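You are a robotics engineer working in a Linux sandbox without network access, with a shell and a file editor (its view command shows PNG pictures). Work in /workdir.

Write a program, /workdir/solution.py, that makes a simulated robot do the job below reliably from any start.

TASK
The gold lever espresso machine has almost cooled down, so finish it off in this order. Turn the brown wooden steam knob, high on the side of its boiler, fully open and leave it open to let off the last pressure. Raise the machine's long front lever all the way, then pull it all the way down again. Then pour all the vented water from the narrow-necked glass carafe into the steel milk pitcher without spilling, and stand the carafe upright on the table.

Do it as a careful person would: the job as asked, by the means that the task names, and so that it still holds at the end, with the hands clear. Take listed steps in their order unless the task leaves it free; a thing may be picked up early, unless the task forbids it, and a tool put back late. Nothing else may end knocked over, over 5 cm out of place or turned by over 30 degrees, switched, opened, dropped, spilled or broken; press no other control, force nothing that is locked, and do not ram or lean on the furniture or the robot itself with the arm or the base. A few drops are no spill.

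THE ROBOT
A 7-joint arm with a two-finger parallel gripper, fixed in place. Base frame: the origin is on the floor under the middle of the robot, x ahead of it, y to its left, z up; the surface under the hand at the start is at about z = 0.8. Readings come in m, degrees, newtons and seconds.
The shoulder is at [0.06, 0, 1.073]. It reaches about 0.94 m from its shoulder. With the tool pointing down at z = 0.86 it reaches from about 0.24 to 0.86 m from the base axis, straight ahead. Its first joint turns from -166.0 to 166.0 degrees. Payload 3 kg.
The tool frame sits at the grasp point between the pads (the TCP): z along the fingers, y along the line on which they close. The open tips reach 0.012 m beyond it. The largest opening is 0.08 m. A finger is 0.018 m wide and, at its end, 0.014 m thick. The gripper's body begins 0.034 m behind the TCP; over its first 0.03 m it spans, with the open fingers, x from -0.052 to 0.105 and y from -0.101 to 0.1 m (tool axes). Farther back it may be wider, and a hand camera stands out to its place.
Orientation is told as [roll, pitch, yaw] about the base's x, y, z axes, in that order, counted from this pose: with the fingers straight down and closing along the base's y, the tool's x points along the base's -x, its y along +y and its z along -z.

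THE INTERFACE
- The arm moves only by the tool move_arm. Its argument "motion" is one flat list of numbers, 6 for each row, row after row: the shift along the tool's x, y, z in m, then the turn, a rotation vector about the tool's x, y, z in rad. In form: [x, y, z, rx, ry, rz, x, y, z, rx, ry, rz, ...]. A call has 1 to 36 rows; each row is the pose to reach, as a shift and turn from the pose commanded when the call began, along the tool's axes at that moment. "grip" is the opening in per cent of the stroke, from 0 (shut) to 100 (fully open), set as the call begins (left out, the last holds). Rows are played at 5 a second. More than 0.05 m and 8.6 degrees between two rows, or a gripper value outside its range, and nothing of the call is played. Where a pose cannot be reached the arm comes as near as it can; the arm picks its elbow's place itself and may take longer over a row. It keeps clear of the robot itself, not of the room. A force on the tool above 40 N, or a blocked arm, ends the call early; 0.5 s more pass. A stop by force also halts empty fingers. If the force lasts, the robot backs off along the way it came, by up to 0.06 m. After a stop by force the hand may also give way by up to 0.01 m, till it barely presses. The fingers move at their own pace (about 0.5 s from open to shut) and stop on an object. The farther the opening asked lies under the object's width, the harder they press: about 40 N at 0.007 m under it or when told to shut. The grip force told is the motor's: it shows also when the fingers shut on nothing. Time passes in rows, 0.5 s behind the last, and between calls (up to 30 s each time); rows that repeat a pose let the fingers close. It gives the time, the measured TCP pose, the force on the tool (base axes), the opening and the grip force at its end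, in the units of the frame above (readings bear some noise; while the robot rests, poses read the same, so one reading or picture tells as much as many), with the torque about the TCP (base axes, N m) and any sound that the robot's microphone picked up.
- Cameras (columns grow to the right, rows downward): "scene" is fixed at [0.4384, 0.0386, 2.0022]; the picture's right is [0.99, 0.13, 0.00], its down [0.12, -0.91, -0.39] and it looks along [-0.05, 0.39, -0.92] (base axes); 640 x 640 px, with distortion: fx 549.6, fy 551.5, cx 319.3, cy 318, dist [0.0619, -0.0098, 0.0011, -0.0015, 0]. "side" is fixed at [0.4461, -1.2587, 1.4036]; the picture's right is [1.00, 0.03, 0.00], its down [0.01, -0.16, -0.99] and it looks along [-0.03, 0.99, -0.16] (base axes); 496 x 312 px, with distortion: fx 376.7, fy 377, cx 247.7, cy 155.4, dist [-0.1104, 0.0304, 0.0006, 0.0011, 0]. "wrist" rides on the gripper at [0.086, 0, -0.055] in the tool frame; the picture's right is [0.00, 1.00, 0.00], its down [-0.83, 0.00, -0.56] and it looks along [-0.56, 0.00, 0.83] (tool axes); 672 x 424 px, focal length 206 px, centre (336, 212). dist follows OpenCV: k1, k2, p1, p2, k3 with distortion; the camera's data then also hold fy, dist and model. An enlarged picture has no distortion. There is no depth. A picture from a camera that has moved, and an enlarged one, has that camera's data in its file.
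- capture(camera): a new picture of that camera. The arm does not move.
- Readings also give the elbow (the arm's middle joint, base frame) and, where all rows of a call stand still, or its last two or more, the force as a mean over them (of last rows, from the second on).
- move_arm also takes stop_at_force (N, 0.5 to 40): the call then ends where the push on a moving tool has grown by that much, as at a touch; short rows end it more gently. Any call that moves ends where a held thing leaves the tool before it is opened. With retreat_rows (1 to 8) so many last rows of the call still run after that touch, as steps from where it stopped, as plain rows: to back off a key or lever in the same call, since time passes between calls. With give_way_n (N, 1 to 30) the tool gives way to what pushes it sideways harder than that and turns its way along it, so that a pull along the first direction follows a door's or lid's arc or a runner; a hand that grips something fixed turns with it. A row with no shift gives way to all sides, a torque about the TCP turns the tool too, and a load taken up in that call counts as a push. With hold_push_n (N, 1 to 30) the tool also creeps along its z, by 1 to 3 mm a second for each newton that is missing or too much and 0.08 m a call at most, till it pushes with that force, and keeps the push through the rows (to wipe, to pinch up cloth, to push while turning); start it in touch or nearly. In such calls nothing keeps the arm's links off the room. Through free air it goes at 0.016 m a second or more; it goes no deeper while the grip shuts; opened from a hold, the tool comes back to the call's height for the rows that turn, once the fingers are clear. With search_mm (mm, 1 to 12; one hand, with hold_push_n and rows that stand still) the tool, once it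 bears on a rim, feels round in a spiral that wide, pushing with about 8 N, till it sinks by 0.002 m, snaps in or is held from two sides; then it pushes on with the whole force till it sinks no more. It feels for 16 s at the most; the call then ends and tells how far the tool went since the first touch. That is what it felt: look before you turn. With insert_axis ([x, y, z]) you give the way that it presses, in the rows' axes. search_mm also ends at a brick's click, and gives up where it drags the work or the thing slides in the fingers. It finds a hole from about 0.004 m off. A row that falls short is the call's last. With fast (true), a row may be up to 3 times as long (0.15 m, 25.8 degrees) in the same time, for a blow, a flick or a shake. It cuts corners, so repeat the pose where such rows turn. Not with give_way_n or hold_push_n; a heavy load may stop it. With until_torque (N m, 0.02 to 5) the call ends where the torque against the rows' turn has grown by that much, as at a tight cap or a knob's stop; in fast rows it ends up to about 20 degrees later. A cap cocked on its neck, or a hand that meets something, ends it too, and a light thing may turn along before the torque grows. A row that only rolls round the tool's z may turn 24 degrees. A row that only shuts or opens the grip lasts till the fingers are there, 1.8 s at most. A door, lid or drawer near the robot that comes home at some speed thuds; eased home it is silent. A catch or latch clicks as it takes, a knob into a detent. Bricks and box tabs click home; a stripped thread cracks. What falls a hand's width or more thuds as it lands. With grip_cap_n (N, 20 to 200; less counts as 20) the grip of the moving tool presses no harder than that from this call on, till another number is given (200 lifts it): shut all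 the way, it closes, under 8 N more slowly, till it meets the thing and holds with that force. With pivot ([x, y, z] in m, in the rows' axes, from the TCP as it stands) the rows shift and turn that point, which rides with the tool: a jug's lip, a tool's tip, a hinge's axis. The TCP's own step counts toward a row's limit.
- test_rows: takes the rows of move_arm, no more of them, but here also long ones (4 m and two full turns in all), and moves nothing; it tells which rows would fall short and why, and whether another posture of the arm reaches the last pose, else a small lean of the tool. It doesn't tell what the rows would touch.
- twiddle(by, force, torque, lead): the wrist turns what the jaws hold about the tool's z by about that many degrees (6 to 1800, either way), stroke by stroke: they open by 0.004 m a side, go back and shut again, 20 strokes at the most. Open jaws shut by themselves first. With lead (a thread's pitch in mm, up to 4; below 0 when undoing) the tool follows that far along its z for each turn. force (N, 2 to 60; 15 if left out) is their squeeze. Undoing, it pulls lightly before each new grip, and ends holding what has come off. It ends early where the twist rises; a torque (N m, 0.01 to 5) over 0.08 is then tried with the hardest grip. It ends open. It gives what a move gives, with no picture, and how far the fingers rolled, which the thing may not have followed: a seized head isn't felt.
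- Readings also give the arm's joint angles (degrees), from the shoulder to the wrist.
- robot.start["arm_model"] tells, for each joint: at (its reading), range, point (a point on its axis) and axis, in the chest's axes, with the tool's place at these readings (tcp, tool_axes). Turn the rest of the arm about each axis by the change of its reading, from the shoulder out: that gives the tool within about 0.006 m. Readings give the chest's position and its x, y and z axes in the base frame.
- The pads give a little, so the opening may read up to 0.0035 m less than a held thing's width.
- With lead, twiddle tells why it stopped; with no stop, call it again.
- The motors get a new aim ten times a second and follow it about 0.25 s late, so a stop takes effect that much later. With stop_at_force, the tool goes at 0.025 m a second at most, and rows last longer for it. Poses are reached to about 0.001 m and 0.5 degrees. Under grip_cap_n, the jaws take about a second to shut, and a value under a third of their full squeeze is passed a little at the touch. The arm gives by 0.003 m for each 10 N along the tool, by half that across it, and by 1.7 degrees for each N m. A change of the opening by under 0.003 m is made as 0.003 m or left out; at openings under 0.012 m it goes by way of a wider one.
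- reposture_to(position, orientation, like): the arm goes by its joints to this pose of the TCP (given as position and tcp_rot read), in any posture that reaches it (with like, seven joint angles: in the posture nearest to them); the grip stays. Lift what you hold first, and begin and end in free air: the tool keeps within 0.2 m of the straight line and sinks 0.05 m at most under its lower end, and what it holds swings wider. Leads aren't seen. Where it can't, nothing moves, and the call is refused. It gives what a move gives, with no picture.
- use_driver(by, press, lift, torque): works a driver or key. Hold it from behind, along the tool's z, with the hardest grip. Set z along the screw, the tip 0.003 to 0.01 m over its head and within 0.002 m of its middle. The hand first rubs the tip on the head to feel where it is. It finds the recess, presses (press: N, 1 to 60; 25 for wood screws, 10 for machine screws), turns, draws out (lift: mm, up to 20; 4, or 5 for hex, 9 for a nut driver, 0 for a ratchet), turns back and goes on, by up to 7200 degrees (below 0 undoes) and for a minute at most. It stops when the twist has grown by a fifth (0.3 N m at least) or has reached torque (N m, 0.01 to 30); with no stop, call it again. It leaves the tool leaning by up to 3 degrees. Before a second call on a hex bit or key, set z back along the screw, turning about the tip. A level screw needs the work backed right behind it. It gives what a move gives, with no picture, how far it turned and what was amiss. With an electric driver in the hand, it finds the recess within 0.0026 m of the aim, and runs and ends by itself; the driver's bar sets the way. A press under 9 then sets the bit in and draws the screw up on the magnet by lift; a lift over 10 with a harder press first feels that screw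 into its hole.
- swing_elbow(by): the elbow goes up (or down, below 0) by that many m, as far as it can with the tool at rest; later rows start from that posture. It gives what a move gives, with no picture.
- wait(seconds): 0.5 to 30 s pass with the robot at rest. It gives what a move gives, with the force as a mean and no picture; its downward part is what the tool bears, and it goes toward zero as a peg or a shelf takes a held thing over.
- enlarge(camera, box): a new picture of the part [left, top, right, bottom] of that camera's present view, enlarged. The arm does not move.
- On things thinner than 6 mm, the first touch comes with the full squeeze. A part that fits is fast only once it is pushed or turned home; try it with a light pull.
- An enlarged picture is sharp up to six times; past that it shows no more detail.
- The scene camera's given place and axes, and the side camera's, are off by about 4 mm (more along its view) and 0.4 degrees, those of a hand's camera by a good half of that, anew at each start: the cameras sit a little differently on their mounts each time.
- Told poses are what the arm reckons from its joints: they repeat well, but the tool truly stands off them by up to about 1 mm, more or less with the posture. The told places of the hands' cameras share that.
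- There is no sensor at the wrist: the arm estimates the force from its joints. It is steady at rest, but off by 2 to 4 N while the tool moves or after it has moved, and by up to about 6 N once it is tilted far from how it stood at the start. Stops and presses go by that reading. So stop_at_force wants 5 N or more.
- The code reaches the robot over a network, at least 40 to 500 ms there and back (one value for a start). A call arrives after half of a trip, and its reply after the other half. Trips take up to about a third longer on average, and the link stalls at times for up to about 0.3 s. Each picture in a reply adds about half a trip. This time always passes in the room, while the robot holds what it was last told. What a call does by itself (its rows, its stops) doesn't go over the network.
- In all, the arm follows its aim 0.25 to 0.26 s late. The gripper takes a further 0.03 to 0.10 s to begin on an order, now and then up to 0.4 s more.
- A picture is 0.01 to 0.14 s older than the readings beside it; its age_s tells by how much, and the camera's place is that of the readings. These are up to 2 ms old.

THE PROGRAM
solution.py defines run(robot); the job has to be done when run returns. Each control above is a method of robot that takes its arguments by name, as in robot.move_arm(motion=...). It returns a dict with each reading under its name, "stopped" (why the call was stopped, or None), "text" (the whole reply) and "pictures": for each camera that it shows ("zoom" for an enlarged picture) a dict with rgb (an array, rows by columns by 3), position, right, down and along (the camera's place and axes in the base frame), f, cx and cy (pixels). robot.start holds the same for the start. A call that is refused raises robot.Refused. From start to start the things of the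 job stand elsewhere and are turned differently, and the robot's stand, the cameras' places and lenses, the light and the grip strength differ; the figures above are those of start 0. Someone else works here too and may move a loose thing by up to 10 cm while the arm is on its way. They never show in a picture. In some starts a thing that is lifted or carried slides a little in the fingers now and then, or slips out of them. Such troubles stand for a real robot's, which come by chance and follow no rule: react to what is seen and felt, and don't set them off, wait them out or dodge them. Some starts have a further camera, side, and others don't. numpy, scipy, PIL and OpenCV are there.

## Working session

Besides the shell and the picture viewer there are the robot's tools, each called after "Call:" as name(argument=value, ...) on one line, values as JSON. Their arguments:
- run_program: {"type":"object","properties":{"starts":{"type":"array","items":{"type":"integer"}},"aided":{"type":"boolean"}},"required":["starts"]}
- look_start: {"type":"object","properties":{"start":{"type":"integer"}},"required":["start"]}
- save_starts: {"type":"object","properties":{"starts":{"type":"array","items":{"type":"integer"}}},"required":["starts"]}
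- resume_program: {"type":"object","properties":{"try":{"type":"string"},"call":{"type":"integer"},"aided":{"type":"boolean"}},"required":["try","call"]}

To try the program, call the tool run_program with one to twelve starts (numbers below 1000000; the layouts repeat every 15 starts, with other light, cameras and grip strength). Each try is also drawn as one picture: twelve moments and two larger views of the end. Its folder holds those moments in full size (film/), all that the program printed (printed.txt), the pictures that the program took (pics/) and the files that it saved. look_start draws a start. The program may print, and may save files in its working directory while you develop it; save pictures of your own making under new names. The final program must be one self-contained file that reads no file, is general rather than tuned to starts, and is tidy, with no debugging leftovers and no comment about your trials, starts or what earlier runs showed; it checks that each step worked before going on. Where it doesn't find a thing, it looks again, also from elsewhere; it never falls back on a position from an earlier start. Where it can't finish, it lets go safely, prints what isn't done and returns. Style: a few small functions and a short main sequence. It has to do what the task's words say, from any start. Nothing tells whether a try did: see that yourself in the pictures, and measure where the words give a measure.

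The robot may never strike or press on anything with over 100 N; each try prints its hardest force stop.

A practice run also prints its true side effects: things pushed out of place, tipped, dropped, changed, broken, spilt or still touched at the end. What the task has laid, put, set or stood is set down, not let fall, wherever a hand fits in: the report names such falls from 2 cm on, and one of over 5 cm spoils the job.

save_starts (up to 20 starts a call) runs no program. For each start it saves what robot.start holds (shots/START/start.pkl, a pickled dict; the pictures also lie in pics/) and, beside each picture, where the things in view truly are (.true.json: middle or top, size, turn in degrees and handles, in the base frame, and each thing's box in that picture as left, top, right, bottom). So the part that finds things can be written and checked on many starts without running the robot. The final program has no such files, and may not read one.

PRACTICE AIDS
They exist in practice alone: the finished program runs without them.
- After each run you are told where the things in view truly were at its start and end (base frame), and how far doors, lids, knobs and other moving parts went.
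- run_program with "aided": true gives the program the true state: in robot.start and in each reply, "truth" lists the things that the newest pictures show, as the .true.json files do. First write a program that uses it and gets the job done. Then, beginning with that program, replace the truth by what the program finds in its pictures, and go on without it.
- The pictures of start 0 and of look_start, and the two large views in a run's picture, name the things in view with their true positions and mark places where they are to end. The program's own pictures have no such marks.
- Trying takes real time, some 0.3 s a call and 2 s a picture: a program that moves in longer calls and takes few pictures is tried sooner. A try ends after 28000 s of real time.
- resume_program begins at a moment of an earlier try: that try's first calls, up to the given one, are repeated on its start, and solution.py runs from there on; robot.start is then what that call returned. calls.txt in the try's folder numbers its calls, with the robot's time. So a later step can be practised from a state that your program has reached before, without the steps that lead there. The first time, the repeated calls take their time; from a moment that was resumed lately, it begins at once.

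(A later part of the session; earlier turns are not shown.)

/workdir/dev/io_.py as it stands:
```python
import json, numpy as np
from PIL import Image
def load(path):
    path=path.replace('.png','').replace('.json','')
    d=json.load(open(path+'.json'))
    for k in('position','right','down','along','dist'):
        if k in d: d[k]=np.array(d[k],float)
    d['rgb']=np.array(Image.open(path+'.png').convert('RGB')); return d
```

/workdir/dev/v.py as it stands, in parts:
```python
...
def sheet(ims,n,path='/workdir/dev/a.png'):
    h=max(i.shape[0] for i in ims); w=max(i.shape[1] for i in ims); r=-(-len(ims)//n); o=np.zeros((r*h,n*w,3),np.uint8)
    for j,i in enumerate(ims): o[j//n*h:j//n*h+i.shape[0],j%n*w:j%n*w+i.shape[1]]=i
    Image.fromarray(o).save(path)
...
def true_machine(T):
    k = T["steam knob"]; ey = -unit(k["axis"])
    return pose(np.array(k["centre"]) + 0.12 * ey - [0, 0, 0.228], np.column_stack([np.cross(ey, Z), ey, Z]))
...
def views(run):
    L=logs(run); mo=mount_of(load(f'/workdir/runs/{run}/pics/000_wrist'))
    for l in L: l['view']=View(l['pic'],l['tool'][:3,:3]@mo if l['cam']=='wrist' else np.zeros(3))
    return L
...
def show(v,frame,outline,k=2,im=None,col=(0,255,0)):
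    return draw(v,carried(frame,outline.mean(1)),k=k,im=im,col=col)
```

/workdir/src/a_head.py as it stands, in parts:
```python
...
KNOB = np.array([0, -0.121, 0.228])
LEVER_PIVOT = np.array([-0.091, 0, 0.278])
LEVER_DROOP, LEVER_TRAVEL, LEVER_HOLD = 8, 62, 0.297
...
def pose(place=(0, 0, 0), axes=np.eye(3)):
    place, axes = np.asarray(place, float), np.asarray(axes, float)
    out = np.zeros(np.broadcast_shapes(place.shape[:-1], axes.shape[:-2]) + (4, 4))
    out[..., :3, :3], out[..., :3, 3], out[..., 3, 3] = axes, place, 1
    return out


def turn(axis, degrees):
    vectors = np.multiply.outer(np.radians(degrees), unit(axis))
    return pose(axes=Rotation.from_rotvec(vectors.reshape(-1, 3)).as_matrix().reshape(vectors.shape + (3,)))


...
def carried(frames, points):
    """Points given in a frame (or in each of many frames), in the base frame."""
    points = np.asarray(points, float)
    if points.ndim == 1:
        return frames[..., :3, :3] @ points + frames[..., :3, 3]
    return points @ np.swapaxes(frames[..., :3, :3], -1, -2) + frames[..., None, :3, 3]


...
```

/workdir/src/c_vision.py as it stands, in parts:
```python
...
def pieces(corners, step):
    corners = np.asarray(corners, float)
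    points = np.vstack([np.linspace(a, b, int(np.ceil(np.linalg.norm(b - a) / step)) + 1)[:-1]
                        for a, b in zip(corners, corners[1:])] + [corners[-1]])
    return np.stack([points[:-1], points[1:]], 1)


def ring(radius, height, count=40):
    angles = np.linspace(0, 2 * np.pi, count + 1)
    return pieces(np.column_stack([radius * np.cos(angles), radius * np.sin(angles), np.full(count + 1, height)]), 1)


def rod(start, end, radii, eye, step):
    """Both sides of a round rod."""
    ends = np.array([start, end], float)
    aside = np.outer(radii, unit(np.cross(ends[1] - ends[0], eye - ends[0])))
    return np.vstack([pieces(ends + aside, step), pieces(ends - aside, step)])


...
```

```bash
cd /workdir; cat >> src/c_vision.py <<'EOF'


def handle_shape(eye):
    """The lever's rod and wooden handle, seen from its pivot, with the lever along -x."""
    return np.vstack([rod((-0.11, 0, 0), (-0.214, 0, 0), (0.0055, 0.0055), eye, 0.01),
                      rod((-0.216, 0, 0), (-0.312, 0, 0), (0.0098, 0.0145), eye, 0.006)])


def machine_shape(eye):
    lever = pose(LEVER_PIVOT) @ turn(Y, -LEVER_DROOP)
    grate = [(-0.069, -0.09, 0.033), (-0.242, -0.09, 0.033), (-0.242, 0.09, 0.033), (-0.069, 0.09, 0.033), (-0.069, -0.09, 0.033)]
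    foot = [(0.07, -0.1, 0.002), (-0.252, -0.1, 0.002), (-0.252, 0.1, 0.002), (-0.06, 0.1, 0.002)]
    return np.vstack([carried(lever, handle_shape(carried(np.linalg.inv(lever), eye)))[::2],
                      pieces(grate, 0.015), pieces(foot, 0.025), ring(0.058, 0.245, 24), ring(0.022, 0.3, 8),
                      rod((0, 0, 0.06), (0, 0, 0.23), (0.054, 0.054), eye, 0.025),
                      rod((0, -0.06, 0.228), (0, -0.1, 0.228), (0.008, 0.008), eye, 0.01)])


def knob_shape(_):
    """The edges of the knob's two faces, with their six lobes."""
    angles = np.linspace(0, 2 * np.pi, 73)
    radius = 0.02 + 0.002 * np.cos(6 * angles)
    return np.vstack([pieces(np.column_stack([radius * np.cos(angles), 0 * angles + y, radius * np.sin(angles)]), 1)
                      for y in (-0.009, 0.009)])
EOF
cat > dev/p12.py <<'EOF'
exec(open('/workdir/dev/v.py').read())
ims=[]
for run in('015_start2','016_start6'):
    L=views(run)
    for l in [l for l in L if l['tag']=='machine'][::2]+[l for l in L if l['tag']=='lever'][:1]:
        m=true_machine(l['truth']); v=l['view']
        im=show(v,m,machine_shape(carried(np.linalg.inv(m),v.eye)),k=1.5 if l['cam']=='wrist' else 1)
        ims.append(im[:640,200:860] if l['cam']=='wrist' else im)
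    for l in [l for l in L if l['tag']=='knob'][:2]+[l for l in L if l['tag']=='knob'][4:5]:
        m=true_machine(l['truth']); v=l['view']; k=m@pose(KNOB)@turn(-Y,l['truth']['steam knob']['now'])
        ims.append(show(v,k,knob_shape(0),k=1.5)[:640,200:860])
sheet(ims[:9],3)
EOF
python3 dev/p12.py
```

```text
(no output)
```

View /workdir/dev/a.png

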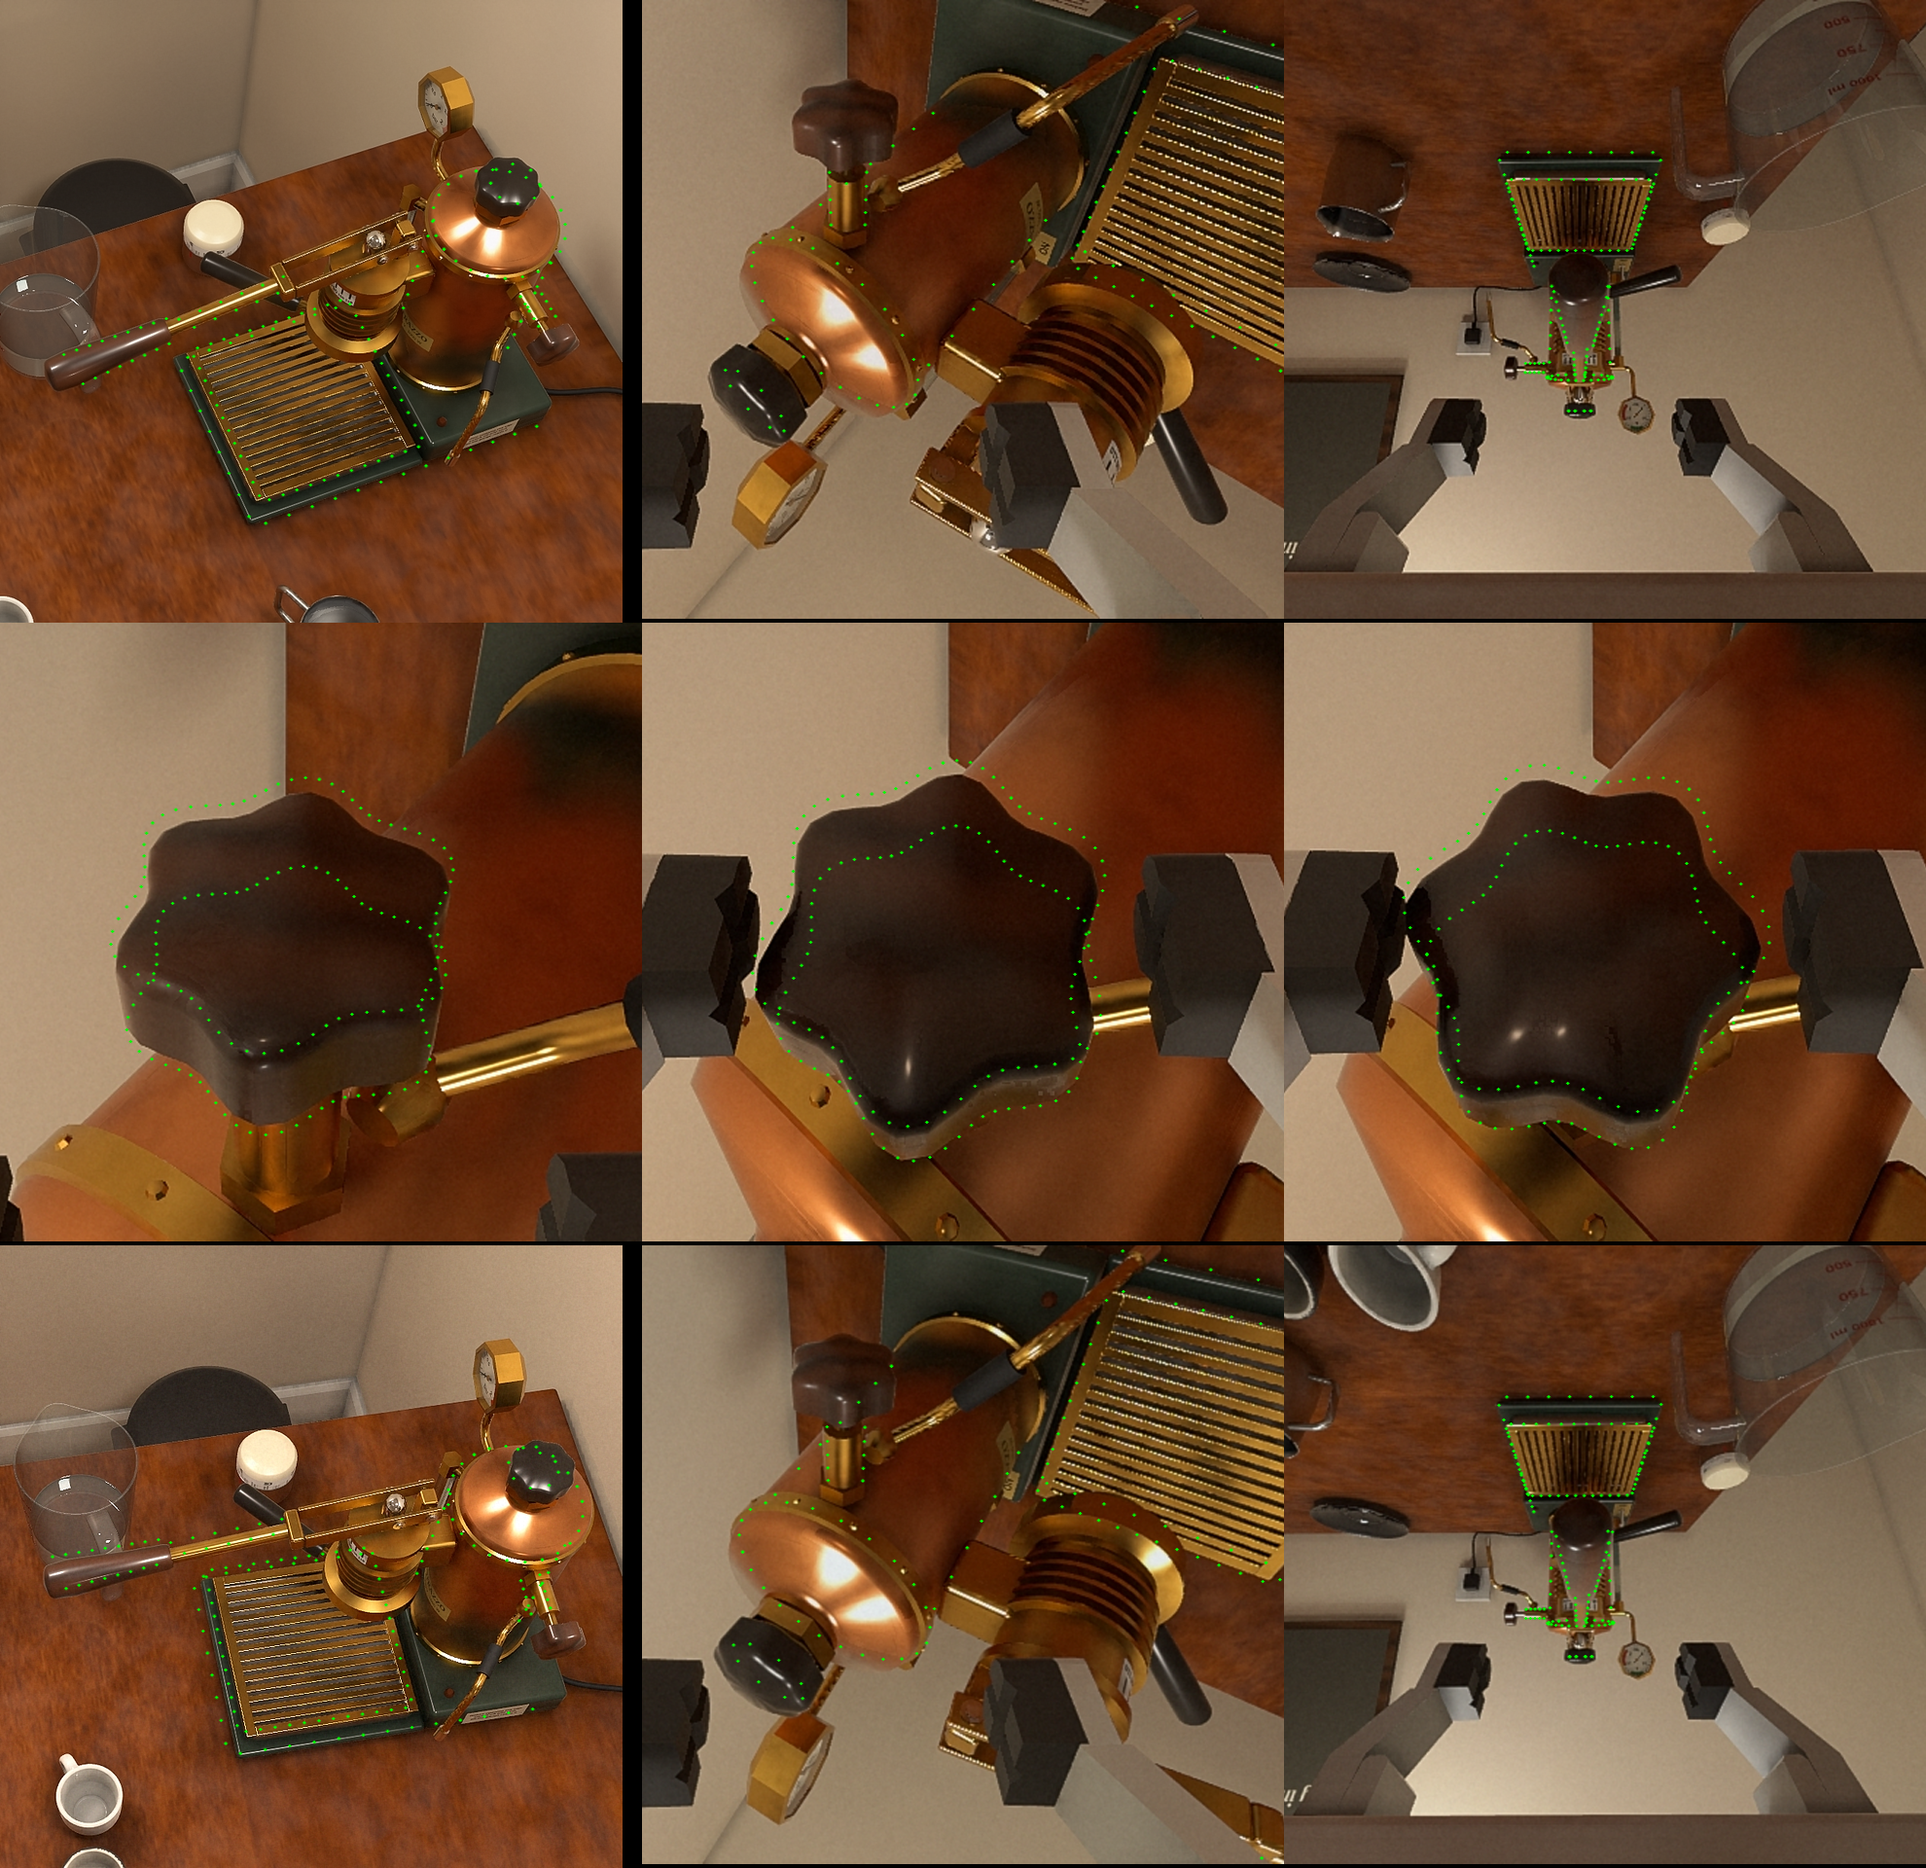

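```bash
cd /workdir && cat src/a_head.py src/b_arm.py
```

```text
"""Vent the lever espresso machine, work its lever, and pour the carafe into the milk pitcher.

Poses are 4 x 4 matrices in the base frame; lengths are in m and angles in degrees.
"""
import cv2
import numpy as np
from scipy import ndimage
from scipy.spatial.transform import Rotation

X, Y, Z = np.eye(3)
TOOL_DOWN = np.diag([-1.0, 1.0, -1.0])
CAMERA_PLACE, CAMERA_SIGHT = np.array([0.086, 0, -0.055]), np.array([-0.563, 0, 0.8265])

# The machine in its own frame: origin on the table under the boiler, lever along -x, knob along -y.
KNOB = np.array([0, -0.121, 0.228])
LEVER_PIVOT = np.array([-0.091, 0, 0.278])
LEVER_DROOP, LEVER_TRAVEL, LEVER_HOLD = 8, 62, 0.297
LEVER_BULK = ((-0.09, 0, 0.278), (-0.40, 0, 0.236), 0.018)
KNOB_BULK = [((0, -0.05, 0.228), (0, -0.115, 0.228), 0.024),        # valve and knob
             ((-0.01, -0.08, 0.21), (-0.067, -0.138, 0.191), 0.008),  # steam wand
             ((-0.067, -0.138, 0.191), (-0.083, -0.148, 0.118), 0.006)]
BODY_BULK = [((0, 0, 0.03), (0, 0, 0.255), 0.064),                  # boiler
             ((-0.12, 0, 0.16), (-0.12, 0, 0.25), 0.045),           # group head
             ((-0.12, 0, 0.15), (-0.218, 0.117, 0.142), 0.014),     # portafilter
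             ((-0.008, 0.097, 0.2), (-0.008, 0.097, 0.305), 0.035),  # gauge
             ((0.05, 0, -0.06), (-0.2, 0, -0.06), 0.14)]            # base and drip tray

# The vessels: rim radius and rim height; the carafe is held by its neck.
CARAFE_RIM, CARAFE_TOP, NECK = 0.0355, 0.14, 0.106
PITCHER_RIM, PITCHER_TOP, PITCHER_WITH_HANDLE = 0.0365, 0.095, 0.076
CLUTTER_TOP, CARRY_HEIGHT, LIP_GAP = 0.09, 0.15, 0.008
LOOK_TILT, FULL_TILT = 50, 125

# The robot's own column and post as capsules, and the hand as balls (x, y, z, radius) in the tool frame.
ROBOT_BULK = [((0.06, 0, 0.7), (0.06, 0, 1.09), 0.11), ((-0.16, 0.18, 0.7), (-0.16, 0.18, 1.6), 0.04)]
HAND = np.array(
    [(0, y, -0.055, 0.024) for y in np.linspace(-0.08, 0.08, 7)]
    + [(0, y, -0.088, 0.03) for y in (-0.07, 0, 0.075)]
    + [(0, s * y, z, 0.013) for s in (-1, 1) for y, z in ((0.036, 0.003), (0.046, -0.02))]
    + [(-0.038, 0, -0.063, 0.021), (0.092, 0, -0.066, 0.022), (0, -0.06, -0.128, 0.036)]
    + [(0, 0, z, 0.048) for z in (-0.14, -0.19, -0.24)])
CARAFE = np.array(
    [(0, 0, z, r) for z, r in ((0.04, 0.042), (0.06, 0.04), (0.085, 0.035), (0.11, 0.03))]
    + [(r * np.cos(a), r * np.sin(a), z, s) for a in np.arange(12) * np.pi / 6
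       for r, z, s in ((0.033, 0.137, 0.004), (0.027, 0.011, 0.012))])


class Trouble(Exception):
    """A step could not be done."""


# ---------------------------------------------------------------- geometry

def unit(v):
    return np.asarray(v, float) / np.linalg.norm(v, axis=-1, keepdims=True)


def pose(place=(0, 0, 0), axes=np.eye(3)):
    place, axes = np.asarray(place, float), np.asarray(axes, float)
    out = np.zeros(np.broadcast_shapes(place.shape[:-1], axes.shape[:-2]) + (4, 4))
    out[..., :3, :3], out[..., :3, 3], out[..., 3, 3] = axes, place, 1
    return out


def turn(axis, degrees):
    vectors = np.multiply.outer(np.radians(degrees), unit(axis))
    return pose(axes=Rotation.from_rotvec(vectors.reshape(-1, 3)).as_matrix().reshape(vectors.shape + (3,)))


def facing(z, x):
    """The orientation with this z axis and its x axis as near as can be to x."""
    y = unit(np.cross(z, x))
    return pose(axes=np.column_stack([np.cross(y, unit(z)), y, unit(z)]))


def carried(frames, points):
    """Points given in a frame (or in each of many frames), in the base frame."""
    points = np.asarray(points, float)
    if points.ndim == 1:
        return frames[..., :3, :3] @ points + frames[..., :3, 3]
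    return points @ np.swapaxes(frames[..., :3, :3], -1, -2) + frames[..., None, :3, 3]


def line(start, end, step=0.04, angle=7.0):
    """Poses from just after start to end, at most step and angle apart."""
    shift = end[:3, 3] - start[:3, 3]
    spin = Rotation.from_matrix(end[:3, :3] @ start[:3, :3].T)
    count = max(1, int(np.ceil(max(np.linalg.norm(shift) / step, np.degrees(spin.magnitude()) / angle))))
    parts = np.arange(1, count + 1)[:, None] / count
    axes = Rotation.from_rotvec(parts * spin.as_rotvec()).as_matrix() @ start[:3, :3]
    return list(pose(start[:3, 3] + parts * shift, axes))


def looking(eye, target, top):
    """The tool pose that puts the wrist camera at eye, aimed at target, with its picture's top toward top."""
    return pose(eye) @ facing(np.subtract(target, eye), top) @ facing(CAMERA_SIGHT, X).T @ pose(-CAMERA_PLACE)


def capsule_gap(points, start, end, radius):
    start, span = np.asarray(start), np.subtract(end, start)
    along = np.clip((points - start) @ span / (span @ span), 0, 1)
    return np.linalg.norm(points - start - along[..., None] * span, axis=-1) - radius


def column_gap(aside, above):
    """Distance from an upright column, for points that far outside its outline and over its top."""
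    return np.hypot(np.maximum(aside, 0), np.maximum(above, 0)) + np.minimum(np.maximum(aside, above), 0)


# ---------------------------------------------------------------- the arm

class Arm:
    """The robot's controls in terms of poses, with a model of its joints."""

    def __init__(self, robot):
        self.robot, self.reading = robot, robot.start
        self.aim = self.measured()
        model = robot.start["arm_model"]
        chest = pose(robot.start["chest position"], np.transpose(robot.start["chest axes"]))
        self.rest = np.radians(model["at"])
        self.low, self.high = np.radians(model["range"]).T
        self.points, self.axes = carried(chest, model["point"]), unit(model["axis"]) @ chest[:3, :3].T
        self.tool = chest @ pose(model["tcp"], Rotation.from_matrix(np.transpose(model["tool_axes"])).as_matrix())

    def measured(self):
        axes = Rotation.from_euler("xyz", self.reading["tcp_rot"], degrees=True).as_matrix()
        return pose(self.reading["position"], axes @ TOOL_DOWN)

    def joints(self):
        return np.radians(self.reading["joint angles"])

    def play(self, poses, **options):
        """Play poses as rows; returns why they were stopped, or None."""
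        for first in range(0, len(poses), 36):
            rows = np.linalg.inv(self.aim) @ np.array(poses[first:first + 36])
            motion = np.hstack([rows[:, :3, 3], Rotation.from_matrix(rows[:, :3, :3]).as_rotvec()])
            self.reading = self.robot.move_arm(motion=motion.ravel().tolist(), **options)
            if self.reading["stopped"]:
                self.aim = self.measured()
                return self.reading["stopped"]
            self.aim = self.aim @ rows[-1]
        return None

    def go(self, *waypoints, step=0.04, angle=7.0, **options):
        """Move through free air along straight lines."""
        if np.linalg.norm(self.aim[:3, 3] - self.reading["position"]) > 0.0015:
            self.aim = self.measured()
        poses = [self.aim]
        for waypoint in waypoints:
            poses += line(poses[-1], waypoint, step, angle)
        stopped = self.play(poses[1:], **options)
        if stopped or np.linalg.norm(self.aim[:3, 3] - self.reading["position"]) > 0.012:
            raise Trouble(f"the arm did not get where it was sent ({stopped or 'it fell short'})")

    def grip(self, opening, force=200):
        """Set the opening in per cent and return the width that the fingers come to."""
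        self.play([self.aim] * 5, grip=opening, grip_cap_n=force)
        return self.reading["width"]

    def swing(self, goal):
        """Go to a posture along the straight line in joint space."""
        start = self.joints()
        count = int(np.ceil(np.abs(goal - start).max() / np.radians(60)))
        for posture in np.linspace(start, goal, count + 1)[1:]:
            tool = self.forward(posture[None])[0][0]
            angles = Rotation.from_matrix(tool[:3, :3] @ TOOL_DOWN).as_euler("xyz", degrees=True)
            self.reading = self.robot.reposture_to(position=tool[:3, 3].tolist(), orientation=angles.tolist(),
                                                   like=np.degrees(posture).tolist())
            self.aim = self.measured()
            if self.reading["stopped"]:
                raise Trouble(f"the arm was stopped on its way ({self.reading['stopped']})")

    def picture(self, camera="wrist"):
        return self.robot.capture(camera=camera)["pictures"][camera]

    def forward(self, joints):
        """Tool poses, and the joints' points and axes, for many postures."""
        frame, points, axes = np.tile(np.eye(4), (len(joints), 1, 1)), [], []
        for point, axis, angles in zip(self.points, self.axes, np.degrees(joints - self.rest).T):
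            points.append(carried(frame, point))
            axes.append(frame[:, :3, :3] @ axis)
            frame = frame @ (pose(point) @ turn(axis, angles) @ pose(-point))
        return frame @ self.tool, np.stack(points, 1), np.stack(axes, 1)

    def inverse(self, joints, goals, rounds):
        """Postures that bring the tool toward goals with the least joint motion, and what is left over."""
        for _ in range(rounds):
            tool, points, axes = self.forward(joints)
            spin = Rotation.from_matrix(goals[..., :3, :3] @ tool[:, :3, :3].transpose(0, 2, 1)).as_rotvec()
            error = np.hstack([goals[..., :3, 3] - tool[:, :3, 3], 0.3 * spin])
            rates = np.concatenate([np.cross(axes, tool[:, None, :3, 3] - points), 0.3 * axes], 2)
            damped = rates.transpose(0, 2, 1) @ rates + 3e-4 * np.eye(6)
            step = (rates @ np.linalg.solve(damped, error[..., None]))[..., 0]
            step /= np.maximum(1, np.abs(step).max(1, keepdims=True) / 0.4)
            joints = np.clip(joints + step, self.low, self.high)
        return joints, np.linalg.norm(error, axis=1)

    def balls(self, joints, load):
        """Centres and radii of balls that cover the forearm, the hand and its load, for many postures."""
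        tool, points, axes = self.forward(joints)
        wrist, forearm, side = points[:, 4], axes[:, 4], axes[:, 5]
        links = [points[:, 3], wrist - 0.26 * forearm, wrist - 0.13 * forearm + 0.06 * side, wrist, wrist + 0.075 * side]
        hand = np.vstack([HAND, load])
        centres = np.concatenate([np.stack(links, 1), carried(tool, hand[:, :3])], 1)
        return centres, np.concatenate([[0.09, 0.065, 0.06, 0.055, 0.057], hand[:, 3]])


# ---------------------------------------------------------------- planning

NO_LOAD = np.zeros((0, 4))


class Room:
    """What the arm has to keep clear of."""

    def __init__(self, machine, bulk):
        self.table = machine[2, 3]
        self.capsules = ROBOT_BULK + [(carried(machine, a), carried(machine, b), r) for a, b, r in bulk]
        self.columns, self.clutter = [], None

    def cost(self, centres, radii):
        """For each posture, how much its balls crowd things."""
        height = centres[..., 2] - self.table
        gaps = [capsule_gap(centres, *capsule) for capsule in self.capsules]
        gap = (np.min(gaps, 0) - radii).min(-1)
        cost = shortfall(gap, 0.04) + np.where(gap < 0.003, 100, 0) + 100 * shortfall((height - radii).min(-1), 0.025)
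        for place, radius, top in self.columns:
            aside = np.linalg.norm(centres[..., :2] - place[:2], axis=-1) - radius
            cost += 100 * shortfall((column_gap(aside, height - top) - radii).min(-1), 0.005)
        if self.clutter is not None:
            cells = np.clip(np.round((centres[..., :2] + REACH) / CELL).astype(int), 0, len(self.clutter) - 1)
            aside = self.clutter[cells[..., 1], cells[..., 0]]
            cost += shortfall((column_gap(aside, height - CLUTTER_TOP) - radii).min(-1), 0.02)
        return cost


def shortfall(value, wanted):
    return np.maximum(0, 1 - value / wanted) ** 2


def posture_cost(arm, room, joints, load=NO_LOAD):
    margin = np.minimum(joints - arm.low, arm.high - joints).min(1)
    return room.cost(*arm.balls(joints, load)) + 5 * shortfall(margin, np.radians(15))


def rehearse(arm, room, joints, paths, load=NO_LOAD):
    """Follow many paths in the model, each from its posture; returns their costs and last postures."""
    joints = np.array(np.broadcast_to(joints, (len(paths), 7)))
    worst, effort = np.zeros(len(paths)), np.zeros(len(paths))
    for goals in np.swapaxes(paths, 0, 1):
        live = np.flatnonzero(worst < 50)
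        if not len(live):
            break
        reached, error = arm.inverse(joints[live], goals[live], 4)
        effort[live] += 0.3 * ((reached - joints[live]) ** 2).sum(1)
        worst[live] = np.maximum(worst[live], posture_cost(arm, room, reached, load) + 100 * (error > 0.002))
        joints[live] = reached
    return np.where(worst < 50, worst + effort, np.inf), joints


def entries(arm, room, paths, tries):
    """Ways to begin the paths: for each, the path's number, first posture, cost and last posture."""
    which = np.repeat(np.arange(len(paths)), tries)
    seeds = np.random.default_rng(0).uniform(arm.low, arm.high, (len(which), 7))
    seeds[::3] = arm.joints() + 0.4 * (seeds[::3] - arm.joints())
    seeds[::tries] = arm.joints()
    first, error = arm.inverse(seeds, paths[which, 0], 30)
    which, first = which[error < 0.001], first[error < 0.001]
    if not len(first):
        return which, first, np.zeros(0), first
    cost, last = rehearse(arm, room, first, paths[which])
    way = first - arm.joints()
    crowding = [room.cost(*arm.balls(arm.joints() + part * way, NO_LOAD)) for part in np.linspace(0.1, 1, 12)]
    cost += np.max(crowding, 0) + 0.1 * np.linalg.norm(way, axis=1)
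    return which, first, np.where(cost < 50, cost, np.inf), last


def begin(arm, room, paths, tries=60):
    """Go to the start of the path that the arm can follow best, and return that path's number."""
    which, first, cost, _ = entries(arm, room, np.array(paths), tries)
    if not np.isfinite(cost).any():
        raise Trouble("the arm finds no clear way there")
    arm.swing(first[cost.argmin()])
    return which[cost.argmin()]
```

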